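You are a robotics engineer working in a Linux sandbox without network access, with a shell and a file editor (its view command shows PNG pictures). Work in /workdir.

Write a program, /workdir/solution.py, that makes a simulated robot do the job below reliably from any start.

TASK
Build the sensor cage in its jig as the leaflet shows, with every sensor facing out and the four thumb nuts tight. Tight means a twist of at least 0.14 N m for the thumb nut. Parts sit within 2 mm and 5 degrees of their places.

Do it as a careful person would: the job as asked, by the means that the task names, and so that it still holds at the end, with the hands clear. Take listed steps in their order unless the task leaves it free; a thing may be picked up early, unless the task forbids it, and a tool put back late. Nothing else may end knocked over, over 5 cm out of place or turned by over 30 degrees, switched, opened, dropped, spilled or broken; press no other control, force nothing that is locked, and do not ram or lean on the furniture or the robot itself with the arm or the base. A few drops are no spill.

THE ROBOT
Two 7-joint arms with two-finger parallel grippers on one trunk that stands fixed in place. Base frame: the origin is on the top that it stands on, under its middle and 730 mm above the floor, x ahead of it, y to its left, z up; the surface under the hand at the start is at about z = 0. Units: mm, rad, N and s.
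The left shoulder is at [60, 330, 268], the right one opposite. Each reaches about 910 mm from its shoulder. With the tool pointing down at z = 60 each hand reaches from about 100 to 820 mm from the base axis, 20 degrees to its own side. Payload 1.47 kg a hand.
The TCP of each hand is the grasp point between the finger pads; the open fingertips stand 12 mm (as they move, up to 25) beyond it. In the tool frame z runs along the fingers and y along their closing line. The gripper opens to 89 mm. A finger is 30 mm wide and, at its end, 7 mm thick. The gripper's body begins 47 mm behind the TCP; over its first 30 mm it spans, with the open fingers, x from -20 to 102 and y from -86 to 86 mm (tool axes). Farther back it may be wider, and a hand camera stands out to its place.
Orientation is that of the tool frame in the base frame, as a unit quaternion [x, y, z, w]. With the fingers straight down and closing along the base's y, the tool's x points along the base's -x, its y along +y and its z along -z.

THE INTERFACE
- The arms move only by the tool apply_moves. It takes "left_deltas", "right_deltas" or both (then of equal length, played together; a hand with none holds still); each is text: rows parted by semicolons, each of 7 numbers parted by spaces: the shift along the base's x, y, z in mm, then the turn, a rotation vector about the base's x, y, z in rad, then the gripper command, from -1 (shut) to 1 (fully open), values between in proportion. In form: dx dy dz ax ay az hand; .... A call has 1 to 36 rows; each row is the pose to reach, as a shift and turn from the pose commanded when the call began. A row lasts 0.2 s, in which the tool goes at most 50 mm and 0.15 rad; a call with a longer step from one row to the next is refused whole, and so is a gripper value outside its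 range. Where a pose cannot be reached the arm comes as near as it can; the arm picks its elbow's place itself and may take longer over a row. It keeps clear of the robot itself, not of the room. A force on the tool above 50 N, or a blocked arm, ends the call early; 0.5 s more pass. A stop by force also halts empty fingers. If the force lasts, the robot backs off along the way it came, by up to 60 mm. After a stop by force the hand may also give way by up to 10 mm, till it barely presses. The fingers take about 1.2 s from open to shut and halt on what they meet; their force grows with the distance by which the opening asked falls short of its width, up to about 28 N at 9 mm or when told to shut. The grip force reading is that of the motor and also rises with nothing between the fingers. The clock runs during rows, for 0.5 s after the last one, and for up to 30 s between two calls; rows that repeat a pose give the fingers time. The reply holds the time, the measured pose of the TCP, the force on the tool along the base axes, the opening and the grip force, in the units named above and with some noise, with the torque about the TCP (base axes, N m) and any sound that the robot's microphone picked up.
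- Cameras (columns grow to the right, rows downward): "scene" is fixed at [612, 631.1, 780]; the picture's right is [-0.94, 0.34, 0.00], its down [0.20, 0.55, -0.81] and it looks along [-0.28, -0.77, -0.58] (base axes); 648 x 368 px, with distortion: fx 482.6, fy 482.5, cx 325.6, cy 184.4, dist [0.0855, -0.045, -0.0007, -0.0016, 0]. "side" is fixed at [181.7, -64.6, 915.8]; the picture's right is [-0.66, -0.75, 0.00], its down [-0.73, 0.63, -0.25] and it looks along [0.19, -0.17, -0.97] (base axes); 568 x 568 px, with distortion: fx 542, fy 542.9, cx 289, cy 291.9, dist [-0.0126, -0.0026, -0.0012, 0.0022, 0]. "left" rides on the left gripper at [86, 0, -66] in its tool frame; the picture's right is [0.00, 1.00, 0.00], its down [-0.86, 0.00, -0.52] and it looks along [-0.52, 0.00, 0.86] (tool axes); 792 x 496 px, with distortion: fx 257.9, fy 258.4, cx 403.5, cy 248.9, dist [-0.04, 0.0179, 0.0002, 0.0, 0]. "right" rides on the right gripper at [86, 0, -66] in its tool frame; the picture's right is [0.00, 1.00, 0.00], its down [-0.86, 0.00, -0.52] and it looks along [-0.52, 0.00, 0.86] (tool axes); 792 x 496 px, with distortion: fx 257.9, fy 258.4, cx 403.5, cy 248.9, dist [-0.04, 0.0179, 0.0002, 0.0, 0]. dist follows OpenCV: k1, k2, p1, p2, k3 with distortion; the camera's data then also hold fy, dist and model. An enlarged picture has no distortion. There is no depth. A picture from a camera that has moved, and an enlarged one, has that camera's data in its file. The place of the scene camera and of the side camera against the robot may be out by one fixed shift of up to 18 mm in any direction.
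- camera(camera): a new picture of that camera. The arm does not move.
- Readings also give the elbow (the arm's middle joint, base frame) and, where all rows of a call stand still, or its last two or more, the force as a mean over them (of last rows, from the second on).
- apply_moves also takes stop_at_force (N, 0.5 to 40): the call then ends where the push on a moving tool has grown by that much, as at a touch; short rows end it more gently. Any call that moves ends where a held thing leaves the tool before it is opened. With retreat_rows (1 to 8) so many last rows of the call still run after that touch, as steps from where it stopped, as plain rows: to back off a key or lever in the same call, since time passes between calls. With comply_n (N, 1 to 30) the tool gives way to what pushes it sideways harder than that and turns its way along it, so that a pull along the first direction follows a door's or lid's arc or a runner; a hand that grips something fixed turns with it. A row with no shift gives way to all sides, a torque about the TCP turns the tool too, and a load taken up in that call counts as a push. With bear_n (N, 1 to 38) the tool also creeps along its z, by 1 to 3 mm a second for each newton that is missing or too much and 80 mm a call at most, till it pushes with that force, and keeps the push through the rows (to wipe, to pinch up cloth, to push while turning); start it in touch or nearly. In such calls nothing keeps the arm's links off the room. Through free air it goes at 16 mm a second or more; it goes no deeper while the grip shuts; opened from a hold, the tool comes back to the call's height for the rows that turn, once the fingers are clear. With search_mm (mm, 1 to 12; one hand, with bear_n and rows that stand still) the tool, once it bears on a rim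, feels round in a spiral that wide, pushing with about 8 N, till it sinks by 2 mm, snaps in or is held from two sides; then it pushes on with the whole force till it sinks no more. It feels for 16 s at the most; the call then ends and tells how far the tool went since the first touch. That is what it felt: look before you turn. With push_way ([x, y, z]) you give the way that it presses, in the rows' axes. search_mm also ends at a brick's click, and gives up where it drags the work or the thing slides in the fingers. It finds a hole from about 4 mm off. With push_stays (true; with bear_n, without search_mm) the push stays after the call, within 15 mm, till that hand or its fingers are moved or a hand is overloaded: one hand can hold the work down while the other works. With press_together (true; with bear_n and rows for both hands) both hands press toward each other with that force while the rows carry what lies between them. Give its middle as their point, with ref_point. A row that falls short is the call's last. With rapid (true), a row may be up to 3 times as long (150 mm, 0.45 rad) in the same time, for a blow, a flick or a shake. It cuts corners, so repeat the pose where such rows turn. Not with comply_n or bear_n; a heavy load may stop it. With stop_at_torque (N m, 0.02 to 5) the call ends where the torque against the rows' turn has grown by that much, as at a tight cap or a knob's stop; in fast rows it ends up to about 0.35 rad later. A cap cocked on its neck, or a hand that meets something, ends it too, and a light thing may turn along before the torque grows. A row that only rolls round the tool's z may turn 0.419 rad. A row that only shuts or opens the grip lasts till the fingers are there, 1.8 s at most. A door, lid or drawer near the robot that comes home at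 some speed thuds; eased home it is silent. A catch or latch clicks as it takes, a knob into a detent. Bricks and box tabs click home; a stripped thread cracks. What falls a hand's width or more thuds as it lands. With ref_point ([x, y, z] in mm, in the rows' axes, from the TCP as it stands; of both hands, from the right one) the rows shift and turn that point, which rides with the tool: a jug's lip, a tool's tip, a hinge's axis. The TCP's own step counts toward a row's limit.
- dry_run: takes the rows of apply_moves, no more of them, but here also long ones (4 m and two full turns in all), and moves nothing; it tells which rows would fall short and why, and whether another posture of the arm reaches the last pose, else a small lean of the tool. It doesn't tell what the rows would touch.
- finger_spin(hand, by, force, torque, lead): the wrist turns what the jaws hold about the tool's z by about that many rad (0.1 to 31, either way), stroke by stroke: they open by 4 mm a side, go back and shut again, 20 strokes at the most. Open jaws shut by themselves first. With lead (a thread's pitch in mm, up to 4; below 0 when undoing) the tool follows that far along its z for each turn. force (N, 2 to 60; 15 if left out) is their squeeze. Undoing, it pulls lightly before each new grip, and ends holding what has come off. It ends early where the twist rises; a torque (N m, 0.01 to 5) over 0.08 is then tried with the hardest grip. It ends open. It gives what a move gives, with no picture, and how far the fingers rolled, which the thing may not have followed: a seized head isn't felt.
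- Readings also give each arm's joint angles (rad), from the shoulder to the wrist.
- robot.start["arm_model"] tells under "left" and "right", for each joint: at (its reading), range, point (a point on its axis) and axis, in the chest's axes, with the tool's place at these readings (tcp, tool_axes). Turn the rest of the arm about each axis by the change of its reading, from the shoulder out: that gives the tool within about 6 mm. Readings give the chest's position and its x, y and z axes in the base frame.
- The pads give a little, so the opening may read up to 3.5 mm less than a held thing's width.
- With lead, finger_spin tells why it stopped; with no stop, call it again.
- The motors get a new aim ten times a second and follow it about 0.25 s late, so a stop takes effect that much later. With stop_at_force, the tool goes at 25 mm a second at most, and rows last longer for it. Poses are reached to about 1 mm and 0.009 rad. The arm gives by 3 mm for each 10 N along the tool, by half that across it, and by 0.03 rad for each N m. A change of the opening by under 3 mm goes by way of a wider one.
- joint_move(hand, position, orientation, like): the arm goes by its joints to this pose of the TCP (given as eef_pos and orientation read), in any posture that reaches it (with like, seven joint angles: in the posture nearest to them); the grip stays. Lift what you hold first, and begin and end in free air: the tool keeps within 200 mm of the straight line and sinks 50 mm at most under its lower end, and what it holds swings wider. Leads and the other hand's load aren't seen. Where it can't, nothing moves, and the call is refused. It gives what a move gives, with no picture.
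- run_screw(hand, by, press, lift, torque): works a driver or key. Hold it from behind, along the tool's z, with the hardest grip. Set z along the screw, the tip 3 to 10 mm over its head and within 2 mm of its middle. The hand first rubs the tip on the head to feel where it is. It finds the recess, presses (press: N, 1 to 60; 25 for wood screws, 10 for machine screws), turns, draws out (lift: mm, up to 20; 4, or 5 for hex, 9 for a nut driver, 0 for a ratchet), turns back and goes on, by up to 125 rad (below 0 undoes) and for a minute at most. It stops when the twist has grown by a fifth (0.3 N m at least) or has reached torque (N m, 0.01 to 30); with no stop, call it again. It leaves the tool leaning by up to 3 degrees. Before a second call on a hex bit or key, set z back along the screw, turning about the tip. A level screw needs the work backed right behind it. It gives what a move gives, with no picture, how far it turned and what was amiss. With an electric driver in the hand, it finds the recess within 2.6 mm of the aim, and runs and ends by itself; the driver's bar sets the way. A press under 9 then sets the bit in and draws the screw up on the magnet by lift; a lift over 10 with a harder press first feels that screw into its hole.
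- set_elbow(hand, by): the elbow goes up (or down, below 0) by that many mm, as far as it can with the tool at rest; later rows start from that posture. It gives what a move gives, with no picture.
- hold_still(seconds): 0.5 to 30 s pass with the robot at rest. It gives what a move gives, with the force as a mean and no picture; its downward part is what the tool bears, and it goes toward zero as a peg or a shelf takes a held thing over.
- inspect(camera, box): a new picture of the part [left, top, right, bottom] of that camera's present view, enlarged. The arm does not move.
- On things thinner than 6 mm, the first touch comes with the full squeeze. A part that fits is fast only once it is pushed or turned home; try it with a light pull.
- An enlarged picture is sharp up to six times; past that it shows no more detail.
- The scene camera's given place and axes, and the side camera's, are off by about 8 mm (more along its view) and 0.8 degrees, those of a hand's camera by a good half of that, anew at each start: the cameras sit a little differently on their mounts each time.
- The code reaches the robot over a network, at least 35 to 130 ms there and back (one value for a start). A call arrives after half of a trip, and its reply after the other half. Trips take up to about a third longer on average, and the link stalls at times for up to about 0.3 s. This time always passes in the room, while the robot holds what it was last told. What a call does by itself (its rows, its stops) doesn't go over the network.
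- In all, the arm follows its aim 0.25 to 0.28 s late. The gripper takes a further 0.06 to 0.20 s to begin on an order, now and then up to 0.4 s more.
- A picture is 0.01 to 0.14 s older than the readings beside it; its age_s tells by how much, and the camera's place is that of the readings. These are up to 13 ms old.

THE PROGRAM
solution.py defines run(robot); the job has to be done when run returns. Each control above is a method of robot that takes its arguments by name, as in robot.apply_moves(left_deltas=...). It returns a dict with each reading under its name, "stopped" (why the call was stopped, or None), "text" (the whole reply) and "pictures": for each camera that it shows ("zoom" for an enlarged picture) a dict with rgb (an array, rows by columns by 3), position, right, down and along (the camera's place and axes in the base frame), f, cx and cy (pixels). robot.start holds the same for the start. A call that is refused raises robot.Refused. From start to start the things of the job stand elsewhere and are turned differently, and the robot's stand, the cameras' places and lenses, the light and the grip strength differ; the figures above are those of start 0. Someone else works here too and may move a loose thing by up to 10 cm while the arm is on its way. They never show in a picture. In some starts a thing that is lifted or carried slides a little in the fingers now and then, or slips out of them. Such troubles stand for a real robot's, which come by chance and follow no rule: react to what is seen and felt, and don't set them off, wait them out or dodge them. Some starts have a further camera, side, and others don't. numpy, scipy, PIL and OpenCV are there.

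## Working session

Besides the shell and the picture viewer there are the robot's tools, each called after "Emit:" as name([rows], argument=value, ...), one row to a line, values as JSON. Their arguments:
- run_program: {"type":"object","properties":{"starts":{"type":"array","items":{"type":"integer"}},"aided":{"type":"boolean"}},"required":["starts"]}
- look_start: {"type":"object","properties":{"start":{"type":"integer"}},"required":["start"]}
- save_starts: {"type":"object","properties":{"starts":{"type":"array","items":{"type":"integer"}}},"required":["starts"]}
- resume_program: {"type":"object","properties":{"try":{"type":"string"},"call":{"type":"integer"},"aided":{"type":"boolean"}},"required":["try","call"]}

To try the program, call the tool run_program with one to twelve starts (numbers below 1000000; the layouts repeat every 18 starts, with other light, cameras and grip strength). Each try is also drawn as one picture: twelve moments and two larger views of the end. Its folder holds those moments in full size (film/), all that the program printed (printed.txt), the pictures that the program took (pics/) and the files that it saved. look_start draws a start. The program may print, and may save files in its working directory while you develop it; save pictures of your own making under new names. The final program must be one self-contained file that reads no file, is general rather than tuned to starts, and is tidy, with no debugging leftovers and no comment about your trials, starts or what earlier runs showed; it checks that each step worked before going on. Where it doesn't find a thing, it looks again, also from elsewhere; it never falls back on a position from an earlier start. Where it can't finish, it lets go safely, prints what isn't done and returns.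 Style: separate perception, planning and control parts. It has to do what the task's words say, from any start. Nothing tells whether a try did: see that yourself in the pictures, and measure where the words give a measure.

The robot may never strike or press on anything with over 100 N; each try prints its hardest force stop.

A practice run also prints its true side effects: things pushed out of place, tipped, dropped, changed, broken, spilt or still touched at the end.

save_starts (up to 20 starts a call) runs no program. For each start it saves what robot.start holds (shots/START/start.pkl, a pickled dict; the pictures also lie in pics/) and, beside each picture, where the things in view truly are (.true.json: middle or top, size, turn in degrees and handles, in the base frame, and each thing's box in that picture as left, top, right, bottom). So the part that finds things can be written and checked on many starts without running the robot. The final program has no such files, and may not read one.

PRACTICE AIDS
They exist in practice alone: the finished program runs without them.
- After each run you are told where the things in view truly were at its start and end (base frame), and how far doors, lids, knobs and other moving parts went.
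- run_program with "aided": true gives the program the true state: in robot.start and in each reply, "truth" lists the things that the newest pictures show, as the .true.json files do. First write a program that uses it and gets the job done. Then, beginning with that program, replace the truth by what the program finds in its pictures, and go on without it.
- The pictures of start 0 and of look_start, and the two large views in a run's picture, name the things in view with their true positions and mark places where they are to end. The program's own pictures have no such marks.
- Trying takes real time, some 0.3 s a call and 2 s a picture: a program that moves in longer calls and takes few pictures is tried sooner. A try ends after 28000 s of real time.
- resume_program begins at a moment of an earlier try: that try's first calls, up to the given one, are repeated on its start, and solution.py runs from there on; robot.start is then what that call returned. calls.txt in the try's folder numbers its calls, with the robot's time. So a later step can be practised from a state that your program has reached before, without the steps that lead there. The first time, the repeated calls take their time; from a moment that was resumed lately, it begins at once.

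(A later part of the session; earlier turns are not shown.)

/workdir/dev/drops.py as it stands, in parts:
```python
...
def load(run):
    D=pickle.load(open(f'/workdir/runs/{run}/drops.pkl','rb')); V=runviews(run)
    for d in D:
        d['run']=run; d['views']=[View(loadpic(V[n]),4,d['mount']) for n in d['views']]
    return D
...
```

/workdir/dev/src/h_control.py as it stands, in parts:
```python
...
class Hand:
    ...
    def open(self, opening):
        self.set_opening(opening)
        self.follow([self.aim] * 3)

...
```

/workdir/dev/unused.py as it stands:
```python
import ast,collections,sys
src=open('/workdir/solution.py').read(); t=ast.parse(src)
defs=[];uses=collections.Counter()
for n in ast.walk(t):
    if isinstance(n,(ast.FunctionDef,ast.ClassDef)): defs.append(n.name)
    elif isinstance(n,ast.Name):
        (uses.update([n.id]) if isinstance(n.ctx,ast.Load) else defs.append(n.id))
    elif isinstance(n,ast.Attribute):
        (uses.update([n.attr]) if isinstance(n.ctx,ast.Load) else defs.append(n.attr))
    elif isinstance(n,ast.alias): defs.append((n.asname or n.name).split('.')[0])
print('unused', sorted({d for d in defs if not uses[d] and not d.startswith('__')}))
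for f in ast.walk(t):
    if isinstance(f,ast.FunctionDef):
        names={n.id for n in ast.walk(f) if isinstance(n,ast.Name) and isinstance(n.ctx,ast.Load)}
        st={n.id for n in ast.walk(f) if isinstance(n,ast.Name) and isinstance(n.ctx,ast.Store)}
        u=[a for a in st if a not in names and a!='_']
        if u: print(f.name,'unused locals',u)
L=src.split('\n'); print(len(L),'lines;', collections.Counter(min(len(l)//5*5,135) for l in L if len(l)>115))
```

Emit:
run_program(starts=[200,201,202,203,204,205,206,207,208,209,210,211])

```text
start 200: the program ran to its end; ended at 2525 s after 996 calls; force stops 0; side effects: none; picture: runs/034_start200/film.png
truly, at the start (base frame, mm): corner post middle [386.0, 80.0, 46.0], turned -92.0 degrees; sensor panel middle [286.0, -360.0, 41.0], turned -105.0 degrees; corner post middle [384.0, 32.0, 46.0], turned -92.0 degrees; sensor panel middle [321.0, -369.0, 41.0], turned -105.0 degrees; corner post middle [438.0, 77.0, 46.0], turned -92.0 degrees; sensor panel middle [356.0, -378.0, 41.0], turned -105.0 degrees; corner post middle [436.0, 29.0, 46.0], turned -92.0 degrees; sensor panel middle [390.0, -388.0, 41.0], turned -105.0 degrees; slip ring panel middle [185.0, -357.0, 17.0], turned 173.0 degrees; thumb nut middle [266.0, 23.0, 14.0], turned -105.0 degrees; thumb nut middle [468.0, -102.0, 6.0], turned 115.0 degrees; thumb nut middle [445.0, -29.0, 6.0], turned -85.0 degrees; thumb nut middle [475.0, -277.0, 6.0], turned -133.0 degrees; panel rack middle [341.0, -375.0, 10.0], turned -105.0 degrees; tape measure middle [516.0, -435.0, 33.0], turned -170.0 degrees; cage base middle [336.0, -150.0, 52.0], turned -90.0 degrees
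truly, at the end (base frame, mm): corner post middle [292.0, -194.0, 48.0], turned -90.0 degrees; sensor panel middle [336.0, -196.0, 50.0], turned 0.0 degrees; corner post middle [292.0, -106.0, 48.0], turned -88.0 degrees; sensor panel middle [337.0, -103.0, 50.0], turned 180.0 degrees; corner post middle [380.0, -106.0, 48.0], turned 0.0 degrees; sensor panel middle [383.0, -150.0, 50.0], turned 90.0 degrees; corner post middle [380.0, -194.0, 48.0], turned -90.0 degrees; sensor panel middle [290.0, -149.0, 50.0], turned -90.0 degrees; slip ring panel middle [336.0, -150.0, 103.0], turned -90.0 degrees; thumb nut middle [292.0, -194.0, 94.0], turned 135.0 degrees; thumb nut middle [380.0, -106.0, 94.0], turned 86.0 degrees; thumb nut middle [292.0, -106.0, 94.0], turned -112.0 degrees; thumb nut middle [380.0, -194.0, 94.0], turned -159.0 degrees; cage base middle [336.0, -150.0, 52.0], turned -90.0 degrees; voltage regulator middle [341.0, 242.0, 20.0], turned 0.0 degrees; gyro module middle [407.0, 242.0, 15.0], turned -90.0 degrees
Putting the slip ring panel back: it does not go in.
Trouble with a thumb nut: the fingers did not shut on it.
The cage is built and its four thumb nuts are tight.
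real 3719 s; cpu 234 troubles 2 blocked 0

start 201: the program ran to its end; ended at 2295 s after 916 calls; force stops 0; side effects: none; picture: runs/034_start201/film.png
truly, at the start (base frame, mm): corner post middle [358.0, 49.0, 46.0], turned -90.0 degrees; sensor panel middle [305.0, -405.0, 41.0], turned -64.0 degrees; corner post middle [358.0, 1.0, 46.0], turned -90.0 degrees; sensor panel middle [337.0, -389.0, 41.0], turned -64.0 degrees; corner post middle [410.0, 49.0, 46.0], turned -90.0 degrees; sensor panel middle [369.0, -373.0, 41.0], turned -64.0 degrees; corner post middle [410.0, 1.0, 46.0], turned -90.0 degrees; sensor panel middle [402.0, -358.0, 41.0], turned -64.0 degrees; slip ring panel middle [478.0, -172.0, 17.0], turned -158.0 degrees; thumb nut middle [181.0, -30.0, 6.0], turned -53.0 degrees; thumb nut middle [217.0, -150.0, 6.0], turned -177.0 degrees; thumb nut middle [258.0, 1.0, 14.0], turned 171.0 degrees; thumb nut middle [476.0, 51.0, 6.0], turned -92.0 degrees; tape measure middle [516.0, -435.0, 33.0], turned -170.0 degrees; panel rack middle [356.0, -380.0, 10.0], turned -64.0 degrees; insulating tape middle [616.0, -430.0, 10.0], turned 110.0 degrees
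truly, at the end (base frame, mm): corner post middle [292.0, -107.0, 48.0], turned -90.0 degrees; sensor panel middle [336.0, -197.0, 50.0], turned 0.0 degrees; corner post middle [292.0, -194.0, 48.0], turned -90.0 degrees; sensor panel middle [336.0, -104.0, 50.0], turned -180.0 degrees; corner post middle [380.0, -106.0, 48.0], turned 0.0 degrees; sensor panel middle [289.0, -151.0, 50.0], turned -90.0 degrees; corner post middle [380.0, -194.0, 48.0], turned -90.0 degrees; sensor panel middle [382.0, -150.0, 50.0], turned 90.0 degrees; slip ring panel middle [336.0, -150.0, 103.0], turned 180.0 degrees; thumb nut middle [292.0, -194.0, 94.0], turned -131.0 degrees; thumb nut middle [292.0, -106.0, 94.0], turned -150.0 degrees; thumb nut middle [380.0, -194.0, 94.0], turned 98.0 degrees; thumb nut middle [380.0, -106.0, 94.0], turned -96.0 degrees; cage base middle [336.0, -150.0, 52.0], turned -90.0 degrees; voltage regulator middle [341.0, 242.0, 20.0], turned 0.0 degrees; gyro module middle [407.0, 242.0, 15.0], turned -90.0 degrees
Trouble with a thumb nut: it is not where it was expected.
The cage is built and its four thumb nuts are tight.
real 3521 s; cpu 218 troubles 1 blocked 0

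start 202: the program ran to its end; ended at 2266 s after 890 calls; force stops 0; side effects: none; picture: runs/034_start202/film.png
truly, at the start (base frame, mm): corner post middle [307.0, 34.0, 46.0], turned -85.0 degrees; sensor panel middle [413.0, -292.0, 41.0], turned -110.0 degrees; corner post middle [311.0, -14.0, 46.0], turned -85.0 degrees; sensor panel middle [447.0, -304.0, 41.0], turned -110.0 degrees; corner post middle [359.0, 38.0, 46.0], turned -85.0 degrees; sensor panel middle [481.0, -317.0, 41.0], turned -110.0 degrees; corner post middle [363.0, -10.0, 46.0], turned -85.0 degrees; sensor panel middle [515.0, -329.0, 41.0], turned -110.0 degrees; slip ring panel middle [246.0, -350.0, 17.0], turned -96.0 degrees; thumb nut middle [231.0, -138.0, 6.0], turned -45.0 degrees; thumb nut middle [304.0, -252.0, 6.0], turned -82.0 degrees; thumb nut middle [206.0, 92.0, 6.0], turned -110.0 degrees; thumb nut middle [150.0, -265.0, 6.0], turned -156.0 degrees; tape measure middle [516.0, -435.0, 33.0], turned -170.0 degrees; panel rack middle [467.0, -312.0, 10.0], turned -110.0 degrees; cage base middle [336.0, -150.0, 52.0], turned -90.0 degrees
truly, at the end (base frame, mm): corner post middle [292.0, -105.0, 48.0], turned -90.0 degrees; sensor panel middle [336.0, -196.0, 50.0], turned -1.0 degrees; corner post middle [381.0, -106.0, 48.0], turned -90.0 degrees; sensor panel middle [337.0, -103.0, 50.0], turned 180.0 degrees; corner post middle [380.0, -194.0, 48.0], turned -90.0 degrees; sensor panel middle [290.0, -149.0, 50.0], turned -90.0 degrees; corner post middle [292.0, -193.0, 48.0], turned -89.0 degrees; sensor panel middle [383.0, -150.0, 50.0], turned 90.0 degrees; slip ring panel middle [336.0, -150.0, 103.0], turned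 -90.0 degrees; thumb nut middle [292.0, -194.0, 94.0], turned -107.0 degrees; thumb nut middle [380.0, -194.0, 94.0], turned -100.0 degrees; thumb nut middle [380.0, -106.0, 94.0], turned 169.0 degrees; thumb nut middle [292.0, -106.0, 94.0], turned 170.0 degrees; cage base middle [336.0, -150.0, 52.0], turned -90.0 degrees; voltage regulator middle [341.0, 242.0, 20.0], turned 0.0 degrees; gyro module middle [407.0, 242.0, 15.0], turned -90.0 degrees
Trouble with a thumb nut: it is not where it was expected.
The cage is built and its four thumb nuts are tight.
real 3433 s; cpu 207 troubles 1 blocked 0

start 203: the program ran to its end; ended at 2445 s after 968 calls; force stops 0; side effects: none; picture: runs/034_start203/film.png
truly, at the start (base frame, mm): corner post middle [355.0, 39.0, 46.0], turned -100.0 degrees; sensor panel middle [312.0, -319.0, 41.0], turned -89.0 degrees; corner post middle [346.0, -9.0, 46.0], turned -100.0 degrees; sensor panel middle [348.0, -318.0, 41.0], turned -89.0 degrees; corner post middle [406.0, 29.0, 46.0], turned -100.0 degrees; sensor panel middle [384.0, -318.0, 41.0], turned -89.0 degrees; corner post middle [398.0, -18.0, 46.0], turned -100.0 degrees; sensor panel middle [420.0, -317.0, 41.0], turned -89.0 degrees; slip ring panel middle [171.0, -224.0, 17.0], turned -15.0 degrees; thumb nut middle [443.0, -226.0, 6.0], turned 146.0 degrees; thumb nut middle [520.0, -165.0, 6.0], turned 173.0 degrees; thumb nut middle [459.0, -19.0, 6.0], turned -145.0 degrees; thumb nut middle [174.0, -39.0, 6.0], turned 133.0 degrees; peg board middle [329.0, 19.0, 12.0], turned -100.0 degrees; motor driver module middle [407.0, 188.0, 21.0], turned 0.0 degrees; cage base middle [336.0, -150.0, 52.0], turned -90.0 degrees
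truly, at the end (base frame, mm): corner post middle [292.0, -106.0, 48.0], turned -90.0 degrees; sensor panel middle [336.0, -196.0, 50.0], turned 0.0 degrees; corner post middle [380.0, -106.0, 48.0], turned -1.0 degrees; sensor panel middle [336.0, -103.0, 50.0], turned 180.0 degrees; corner post middle [380.0, -194.0, 48.0], turned -91.0 degrees; sensor panel middle [290.0, -149.0, 50.0], turned -90.0 degrees; corner post middle [292.0, -193.0, 48.0], turned -180.0 degrees; sensor panel middle [382.0, -150.0, 50.0], turned 90.0 degrees; slip ring panel middle [336.0, -150.0, 103.0], turned 0.0 degrees; thumb nut middle [380.0, -194.0, 94.0], turned 113.0 degrees; thumb nut middle [380.0, -106.0, 94.0], turned 160.0 degrees; thumb nut middle [292.0, -106.0, 94.0], turned -128.0 degrees; thumb nut middle [292.0, -194.0, 94.0], turned 76.0 degrees; cage base middle [336.0, -150.0, 52.0], turned -90.0 degrees; voltage regulator middle [341.0, 242.0, 20.0], turned 0.0 degrees; gyro module middle [407.0, 242.0, 15.0], turned -90.0 degrees
Trouble with a thumb nut: it is no longer there.
The cage is built and its four thumb nuts are tight.
real 3554 s; cpu 221 troubles 1 blocked 0

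start 204: the program ran to its end; ended at 2375 s after 962 calls; force stops 0; side effects: none; picture: runs/034_start204/film.png
truly, at the start (base frame, mm): corner post middle [388.0, 59.0, 46.0], turned -105.0 degrees; sensor panel middle [321.0, -312.0, 41.0], turned -92.0 degrees; corner post middle [375.0, 13.0, 46.0], turned -105.0 degrees; sensor panel middle [357.0, -313.0, 41.0], turned -92.0 degrees; corner post middle [438.0, 46.0, 46.0], turned -105.0 degrees; sensor panel middle [393.0, -315.0, 41.0], turned -92.0 degrees; corner post middle [426.0, -1.0, 46.0], turned -105.0 degrees; sensor panel middle [429.0, -316.0, 41.0], turned -92.0 degrees; slip ring panel middle [196.0, -377.0, 17.0], turned -86.0 degrees; thumb nut middle [437.0, -121.0, 6.0], turned 3.0 degrees; thumb nut middle [503.0, -219.0, 6.0], turned 32.0 degrees; thumb nut middle [496.0, -166.0, 6.0], turned -37.0 degrees; thumb nut middle [353.0, 85.0, 14.0], turned -136.0 degrees; peg board middle [361.0, 42.0, 12.0], turned -105.0 degrees; tape measure middle [516.0, -435.0, 33.0], turned -170.0 degrees; panel rack middle [379.0, -314.0, 10.0], turned -92.0 degrees
truly, at the end (base frame, mm): corner post middle [292.0, -106.0, 48.0], turned -90.0 degrees; sensor panel middle [336.0, -196.0, 50.0], turned -1.0 degrees; corner post middle [292.0, -194.0, 48.0], turned -179.0 degrees; sensor panel middle [336.0, -103.0, 50.0], turned 180.0 degrees; corner post middle [381.0, -106.0, 48.0], turned -90.0 degrees; sensor panel middle [289.0, -149.0, 50.0], turned -91.0 degrees; corner post middle [380.0, -194.0, 48.0], turned -91.0 degrees; sensor panel middle [383.0, -151.0, 50.0], turned 90.0 degrees; slip ring panel middle [336.0, -150.0, 103.0], turned -90.0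 degrees; thumb nut middle [292.0, -106.0, 94.0], turned 9.0 degrees; thumb nut middle [380.0, -194.0, 94.0], turned -2.0 degrees; thumb nut middle [380.0, -106.0, 94.0], turned -53.0 degrees; thumb nut middle [292.0, -194.0, 94.0], turned 157.0 degrees; cage base middle [336.0, -150.0, 52.0], turned -90.0 degrees; voltage regulator middle [341.0, 242.0, 20.0], turned 0.0 degrees; gyro module middle [407.0, 242.0, 15.0], turned -90.0 degrees
The cage is built and its four thumb nuts are tight.
real 3557 s; cpu 182 troubles 0 blocked 0

start 205: the program ran to its end; ended at 2455 s after 979 calls; force stops 0; side effects: none; picture: runs/034_start205/film.png
truly, at the start (base frame, mm): corner post middle [320.0, 47.0, 46.0], turned -67.0 degrees; sensor panel middle [391.0, -299.0, 41.0], turned -93.0 degrees; corner post middle [339.0, 2.0, 46.0], turned -67.0 degrees; sensor panel middle [427.0, -301.0, 41.0], turned -93.0 degrees; corner post middle [368.0, 67.0, 46.0], turned -67.0 degrees; sensor panel middle [463.0, -303.0, 41.0], turned -93.0 degrees; corner post middle [387.0, 22.0, 46.0], turned -67.0 degrees; sensor panel middle [499.0, -305.0, 41.0], turned -93.0 degrees; slip ring panel middle [269.0, -355.0, 17.0], turned 164.0 degrees; thumb nut middle [233.0, -234.0, 6.0], turned 153.0 degrees; thumb nut middle [170.0, 51.0, 6.0], turned 85.0 degrees; thumb nut middle [161.0, -117.0, 6.0], turned 0.0 degrees; thumb nut middle [451.0, 58.0, 6.0], turned 147.0 degrees; motor driver module middle [407.0, 188.0, 21.0], turned 0.0 degrees; purple blade fuse middle [341.0, 188.0, 19.0], turned -90.0 degrees; orange blade fuse middle [275.0, 188.0, 19.0], turned -90.0 degrees
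truly, at the end (base frame, mm): corner post middle [292.0, -106.0, 48.0], turned -90.0 degrees; sensor panel middle [336.0, -197.0, 50.0], turned 0.0 degrees; corner post middle [380.0, -194.0, 48.0], turned -90.0 degrees; sensor panel middle [335.0, -103.0, 50.0], turned -179.0 degrees; corner post middle [380.0, -106.0, 48.0], turned -90.0 degrees; sensor panel middle [289.0, -150.0, 50.0], turned -89.0 degrees; corner post middle [292.0, -194.0, 48.0], turned -90.0 degrees; sensor panel middle [383.0, -150.0, 50.0], turned 90.0 degrees; slip ring panel middle [336.0, -151.0, 103.0], turned -180.0 degrees; thumb nut middle [292.0, -194.0, 94.0], turned 117.0 degrees; thumb nut middle [380.0, -106.0, 94.0], turned 34.0 degrees; thumb nut middle [292.0, -106.0, 94.0], turned -46.0 degrees; thumb nut middle [380.0, -194.0, 94.0], turned 96.0 degrees; cage base middle [336.0, -150.0, 52.0], turned -90.0 degrees; voltage regulator middle [341.0, 242.0, 20.0], turned 0.0 degrees; gyro module middle [407.0, 242.0, 15.0], turned -90.0 degrees
Trouble with a thumb nut: the fingers did not get there.
Trouble with a thumb nut: the fingers did not get there.
Trouble with a thumb nut: the fingers did not get there.
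Trouble with a thumb nut: the fingers did not shut on it.
The cage is built and its four thumb nuts are tight.
real 3741 s; cpu 309 troubles 4 blocked 0

start 206: the program ran to its end; ended at 2356 s after 876 calls; force stops 0; side effects: none; picture: runs/034_start206/film.png
truly, at the start (base frame, mm): corner post middle [420.0, -146.0, 46.0], turned -97.0 degrees; sensor panel middle [327.0, -563.0, 41.0], turned -83.0 degrees; corner post middle [414.0, -194.0, 46.0], turned -97.0 degrees; sensor panel middle [362.0, -558.0, 41.0], turned -83.0 degrees; corner post middle [471.0, -152.0, 46.0], turned -97.0 degrees; sensor panel middle [398.0, -554.0, 41.0], turned -83.0 degrees; corner post middle [466.0, -200.0, 46.0], turned -97.0 degrees; sensor panel middle [434.0, -549.0, 41.0], turned -83.0 degrees; slip ring panel middle [167.0, -468.0, 17.0], turned -167.0 degrees; thumb nut middle [474.0, -303.0, 6.0], turned 66.0 degrees; thumb nut middle [214.0, -350.0, 6.0], turned -106.0 degrees; thumb nut middle [227.0, -208.0, 6.0], turned 157.0 degrees; thumb nut middle [472.0, -258.0, 6.0], turned -152.0 degrees; motor driver module middle [407.0, -12.0, 21.0], turned 0.0 degrees; gyro module middle [407.0, 42.0, 15.0], turned -90.0 degrees; purple blade fuse middle [341.0, -12.0, 19.0], turned -90.0 degrees
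truly, at the end (base frame, mm): corner post middle [380.0, -394.0, 48.0], turned -180.0 degrees; sensor panel middle [336.0, -397.0, 50.0], turned 0.0 degrees; corner post middle [292.0, -394.0, 48.0], turned -90.0 degrees; sensor panel middle [337.0, -304.0, 50.0], turned 180.0 degrees; corner post middle [380.0, -306.0, 48.0], turned -90.0 degrees; sensor panel middle [290.0, -350.0, 50.0], turned -90.0 degrees; corner post middle [292.0, -306.0, 48.0], turned -88.0 degrees; sensor panel middle [383.0, -351.0, 50.0], turned 90.0 degrees; slip ring panel middle [337.0, -350.0, 103.0], turned -90.0 degrees; thumb nut middle [380.0, -306.0, 94.0], turned 30.0 degrees; thumb nut middle [292.0, -394.0, 94.0], turned -62.0 degrees; thumb nut middle [292.0, -306.0, 94.0], turned 61.0 degrees; thumb nut middle [380.0, -394.0, 94.0], turned 177.0 degrees; cage base middle [336.0, -350.0, 52.0], turned -90.0 degrees; red blade fuse middle [368.0, 378.0, 19.0], turned 0.0 degrees; radio controller middle [423.0, 405.0, 17.0], turned -90.0 degrees
Trouble with a thumb nut: it is not where it was expected.
The cage is built and its four thumb nuts are tight.
real 3438 s; cpu 221 troubles 1 blocked 0

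start 207: the program ran to its end; ended at 2511 s after 1011 calls; force stops 0; side effects: none; picture: runs/034_start207/film.png
truly, at the start (base frame, mm): corner post middle [460.0, 21.0, 46.0], turned -89.0 degrees; sensor panel middle [418.0, -301.0, 41.0], turned -95.0 degrees; corner post middle [461.0, -27.0, 46.0], turned -89.0 degrees; sensor panel middle [454.0, -305.0, 41.0], turned -95.0 degrees; corner post middle [512.0, 22.0, 46.0], turned -89.0 degrees; sensor panel middle [490.0, -308.0, 41.0], turned -95.0 degrees; corner post middle [513.0, -26.0, 46.0], turned -89.0 degrees; sensor panel middle [526.0, -312.0, 41.0], turned -95.0 degrees; slip ring panel middle [168.0, -228.0, 17.0], turned -1.0 degrees; thumb nut middle [361.0, 84.0, 6.0], turned -159.0 degrees; thumb nut middle [268.0, -317.0, 6.0], turned -69.0 degrees; thumb nut middle [303.0, 59.0, 6.0], turned 37.0 degrees; thumb nut middle [231.0, -17.0, 6.0], turned 111.0 degrees; tape measure middle [516.0, -435.0, 33.0], turned -170.0 degrees; panel rack middle [475.0, -307.0, 10.0], turned -95.0 degrees; purple blade fuse middle [341.0, 188.0, 19.0], turned -90.0 degrees
truly, at the end (base frame, mm): corner post middle [380.0, -106.0, 48.0], turned 0.0 degrees; sensor panel middle [336.0, -197.0, 50.0], turned -180.0 degrees; corner post middle [292.0, -194.0, 48.0], turned -90.0 degrees; sensor panel middle [336.0, -104.0, 50.0], turned -180.0 degrees; corner post middle [380.0, -194.0, 48.0], turned -90.0 degrees; sensor panel middle [289.0, -150.0, 50.0], turned -90.0 degrees; corner post middle [292.0, -106.0, 48.0], turned -90.0 degrees; sensor panel middle [383.0, -150.0, 50.0], turned 90.0 degrees; slip ring panel middle [336.0, -150.0, 103.0], turned 0.0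 degrees; thumb nut middle [380.0, -106.0, 94.0], turned 168.0 degrees; thumb nut middle [292.0, -194.0, 94.0], turned -66.0 degrees; thumb nut middle [292.0, -106.0, 94.0], turned -30.0 degrees; thumb nut middle [380.0, -194.0, 94.0], turned 35.0 degrees; cage base middle [336.0, -150.0, 52.0], turned -90.0 degrees; voltage regulator middle [341.0, 242.0, 20.0], turned 0.0 degrees; gyro module middle [407.0, 242.0, 15.0], turned -90.0 degrees
A sensor panel slipped out of the fingers.
Trouble with a thumb nut: it is not where it was expected.
The cage is built and its four thumb nuts are tight.
real 3832 s; cpu 332 troubles 2 blocked 0

start 208: the program ran to its end; ended at 2339 s after 849 calls; force stops 0; side effects: none; picture: runs/034_start208/film.png
truly, at the start (base frame, mm): corner post middle [462.0, -183.0, 46.0], turned -90.0 degrees; sensor panel middle [413.0, -530.0, 41.0], turned -94.0 degrees; corner post middle [461.0, -231.0, 46.0], turned -90.0 degrees; sensor panel middle [449.0, -532.0, 41.0], turned -94.0 degrees; corner post middle [514.0, -183.0, 46.0], turned -90.0 degrees; sensor panel middle [485.0, -534.0, 41.0], turned -94.0 degrees; corner post middle [513.0, -231.0, 46.0], turned -90.0 degrees; sensor panel middle [521.0, -536.0, 41.0], turned -94.0 degrees; slip ring panel middle [146.0, -462.0, 17.0], turned -130.0 degrees; thumb nut middle [288.0, -487.0, 6.0], turned -178.0 degrees; thumb nut middle [520.0, -56.0, 6.0], turned 80.0 degrees; thumb nut middle [190.0, -314.0, 6.0], turned 100.0 degrees; thumb nut middle [252.0, -398.0, 6.0], turned 24.0 degrees; panel rack middle [470.0, -533.0, 10.0], turned -94.0 degrees; tape measure middle [516.0, -635.0, 33.0], turned -170.0 degrees; motor driver module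 middle [407.0, -12.0, 21.0], turned 0.0 degrees
truly, at the end (base frame, mm): corner post middle [381.0, -394.0, 48.0], turned -90.0 degrees; sensor panel middle [337.0, -396.0, 50.0], turned 0.0 degrees; corner post middle [293.0, -394.0, 48.0], turned -89.0 degrees; sensor panel middle [336.0, -303.0, 50.0], turned -179.0 degrees; corner post middle [380.0, -305.0, 48.0], turned -89.0 degrees; sensor panel middle [290.0, -350.0, 50.0], turned -89.0 degrees; corner post middle [292.0, -306.0, 48.0], turned -89.0 degrees; sensor panel middle [383.0, -350.0, 50.0], turned 90.0 degrees; slip ring panel middle [336.0, -350.0, 103.0], turned -89.0 degrees; thumb nut middle [380.0, -394.0, 94.0], turned 176.0 degrees; thumb nut middle [380.0, -306.0, 94.0], turned 19.0 degrees; thumb nut middle [292.0, -306.0, 94.0], turned 20.0 degrees; thumb nut middle [292.0, -394.0, 94.0], turned 33.0 degrees; cage base middle [336.0, -350.0, 52.0], turned -90.0 degrees; red blade fuse middle [368.0, 378.0, 19.0], turned 0.0 degrees; round buzzer middle [314.0, 378.0, 19.0], turned -90.0 degrees
The cage is built and its four thumb nuts are tight.
real 3402 s; cpu 174 troubles 0 blocked 0

start 209: the program ran to its end; ended at 2433 s after 883 calls; force stops 0; side effects: none; picture: runs/034_start209/film.png
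truly, at the start (base frame, mm): corner post middle [204.0, -104.0, 46.0], turned -67.0 degrees; sensor panel middle [282.0, -508.0, 41.0], turned -86.0 degrees; corner post middle [223.0, -149.0, 46.0], turned -67.0 degrees; sensor panel middle [318.0, -506.0, 41.0], turned -86.0 degrees; corner post middle [252.0, -84.0, 46.0], turned -67.0 degrees; sensor panel middle [354.0, -504.0, 41.0], turned -86.0 degrees; corner post middle [270.0, -129.0, 46.0], turned -67.0 degrees; sensor panel middle [390.0, -501.0, 41.0], turned -86.0 degrees; slip ring panel middle [99.0, -449.0, 17.0], turned 178.0 degrees; thumb nut middle [349.0, -144.0, 6.0], turned 98.0 degrees; thumb nut middle [388.0, -57.0, 6.0], turned -18.0 degrees; thumb nut middle [398.0, -263.0, 6.0], turned -64.0 degrees; thumb nut middle [364.0, -416.0, 6.0], turned 121.0 degrees; motor driver module middle [357.0, 38.0, 21.0], turned 0.0 degrees; insulating tape middle [586.0, -20.0, 10.0], turned 165.0 degrees; gyro module middle [357.0, 92.0, 15.0], turned -90.0 degrees
truly, at the end (base frame, mm): corner post middle [330.0, -344.0, 48.0], turned -90.0 degrees; sensor panel middle [287.0, -346.0, 50.0], turned 0.0 degrees; corner post middle [330.0, -256.0, 48.0], turned -89.0 degrees; sensor panel middle [286.0, -254.0, 50.0], turned 180.0 degrees; corner post middle [242.0, -256.0, 48.0], turned -90.0 degrees; sensor panel middle [239.0, -299.0, 50.0], turned -90.0 degrees; corner post middle [242.0, -344.0, 48.0], turned -90.0 degrees; sensor panel middle [333.0, -300.0, 50.0], turned 90.0 degrees; slip ring panel middle [286.0, -300.0, 103.0], turned -90.0 degrees; thumb nut middle [242.0, -344.0, 94.0], turned 26.0 degrees; thumb nut middle [242.0, -256.0, 94.0], turned -55.0 degrees; thumb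 nut middle [330.0, -256.0, 94.0], turned -97.0 degrees; thumb nut middle [330.0, -344.0, 94.0], turned 103.0 degrees; cage base middle [286.0, -300.0, 52.0], turned -90.0 degrees; cage leaflet middle [602.0, -293.0, 133.0], turned -87.0 degrees; panel rack middle [337.0, -505.0, 10.0], turned -87.0 degrees
A thumb nut slipped out of the fingers.
The cage is built and its four thumb nuts are tight.
real 3690 s; cpu 230 troubles 1 blocked 0

start 210: the program ran to its end; ended at 2273 s after 847 calls; force stops 0; side effects: none; picture: runs/034_start210/film.png
truly, at the start (base frame, mm): corner post middle [272.0, -108.0, 46.0], turned -94.0 degrees; sensor panel middle [264.0, -545.0, 41.0], turned -88.0 degrees; corner post middle [270.0, -156.0, 46.0], turned -94.0 degrees; sensor panel middle [300.0, -544.0, 41.0], turned -88.0 degrees; corner post middle [324.0, -111.0, 46.0], turned -94.0 degrees; sensor panel middle [336.0, -543.0, 41.0], turned -88.0 degrees; corner post middle [321.0, -159.0, 46.0], turned -94.0 degrees; sensor panel middle [372.0, -541.0, 41.0], turned -88.0 degrees; slip ring panel middle [109.0, -465.0, 17.0], turned 148.0 degrees; thumb nut middle [433.0, -126.0, 6.0], turned -81.0 degrees; thumb nut middle [182.0, -40.0, 6.0], turned -151.0 degrees; thumb nut middle [403.0, -337.0, 6.0], turned -2.0 degrees; thumb nut middle [135.0, -219.0, 6.0], turned 86.0 degrees; tape measure middle [466.0, -585.0, 33.0], turned -170.0 degrees; panel rack middle [321.0, -543.0, 10.0], turned -88.0 degrees; motor driver module middle [357.0, 38.0, 21.0], turned 0.0 degrees
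truly, at the end (base frame, mm): corner post middle [329.0, -345.0, 48.0], turned -90.0 degrees; sensor panel middle [286.0, -347.0, 50.0], turned -1.0 degrees; corner post middle [242.0, -344.0, 48.0], turned -91.0 degrees; sensor panel middle [287.0, -254.0, 50.0], turned 180.0 degrees; corner post middle [330.0, -257.0, 48.0], turned -90.0 degrees; sensor panel middle [239.0, -299.0, 50.0], turned -90.0 degrees; corner post middle [242.0, -256.0, 48.0], turned -90.0 degrees; sensor panel middle [332.0, -300.0, 50.0], turned 89.0 degrees; slip ring panel middle [286.0, -300.0, 103.0], turned 180.0 degrees; thumb nut middle [330.0, -256.0, 94.0], turned -125.0 degrees; thumb nut middle [242.0, -344.0, 94.0], turned 96.0 degrees; thumb nut middle [330.0, -344.0, 94.0], turned -33.0 degrees; thumb nut middle [242.0, -256.0, 94.0], turned 34.0 degrees; cage base middle [286.0, -300.0, 52.0], turned -90.0 degrees; red blade fuse middle [318.0, 428.0, 19.0], turned 0.0 degrees; radio controller middle [373.0, 455.0, 17.0], turned -90.0 degrees
The cage is built and its four thumb nuts are tight.
real 3330 s; cpu 179 troubles 0 blocked 0

start 211: the program ran to its end; ended at 3365 s after 1005 calls; force stops 0; side effects: none; picture: runs/034_start211/film.png
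truly, at the start (base frame, mm): corner post middle [220.0, -168.0, 46.0], turned -71.0 degrees; sensor panel middle [333.0, -472.0, 41.0], turned -96.0 degrees; corner post middle [235.0, -214.0, 46.0], turned -71.0 degrees; sensor panel middle [368.0, -476.0, 41.0], turned -96.0 degrees; corner post middle [269.0, -152.0, 46.0], turned -71.0 degrees; sensor panel middle [404.0, -480.0, 41.0], turned -96.0 degrees; corner post middle [284.0, -197.0, 46.0], turned -71.0 degrees; sensor panel middle [440.0, -483.0, 41.0], turned -96.0 degrees; slip ring panel middle [6.0, -526.0, 17.0], turned -130.0 degrees; thumb nut middle [366.0, -350.0, 6.0], turned -20.0 degrees; thumb nut middle [31.0, -238.0, 6.0], turned -100.0 degrees; thumb nut middle [427.0, -223.0, 6.0], turned 168.0 degrees; thumb nut middle [362.0, -188.0, 6.0], turned -126.0 degrees; motor driver module middle [307.0, -12.0, 21.0], turned 0.0 degrees; gyro module middle [307.0, 42.0, 15.0], turned -90.0 degrees; purple blade fuse middle [241.0, -12.0, 19.0], turned -90.0 degrees
truly, at the end (base frame, mm): corner post middle [280.0, -394.0, 48.0], turned -91.0 degrees; sensor panel middle [190.0, -349.0, 50.0], turned -90.0 degrees; corner post middle [280.0, -306.0, 48.0], turned -90.0 degrees; sensor panel middle [236.0, -396.0, 50.0], turned -1.0 degrees; corner post middle [192.0, -306.0, 48.0], turned -90.0 degrees; sensor panel middle [236.0, -304.0, 50.0], turned 180.0 degrees; corner post middle [192.0, -393.0, 48.0], turned -90.0 degrees; sensor panel middle [283.0, -351.0, 50.0], turned 90.0 degrees; slip ring panel middle [236.0, -350.0, 103.0], turned 0.0 degrees; thumb nut middle [280.0, -394.0, 94.0], turned -76.0 degrees; thumb nut middle [192.0, -306.0, 94.0], turned 173.0 degrees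; thumb nut middle [280.0, -306.0, 94.0], turned 135.0 degrees; thumb nut middle [192.0, -394.0, 94.0], turned -138.0 degrees; cage base middle [236.0, -350.0, 52.0], turned -90.0 degrees; panel rack middle [385.0, -476.0, 10.0], turned -95.0 degrees; cage leaflet middle [593.0, -338.0, 133.0], turned -91.0 degrees
A sensor panel slipped out of the fingers.
Trouble with a thumb nut: the fingers did not get there.
A thumb nut slipped out of the fingers.
Trouble with a thumb nut: it is not where it was expected.
Trouble with a thumb nut: it is not where it was expected.
Trouble with a thumb nut: it is not where it was expected.
Trouble with a thumb nut: it is not where it was expected.
Trouble with a thumb nut: it is not where it was expected.
The cage is built and its four thumb nuts are tight.
real 5087 s; cpu 673 troubles 8 blocked 0
```

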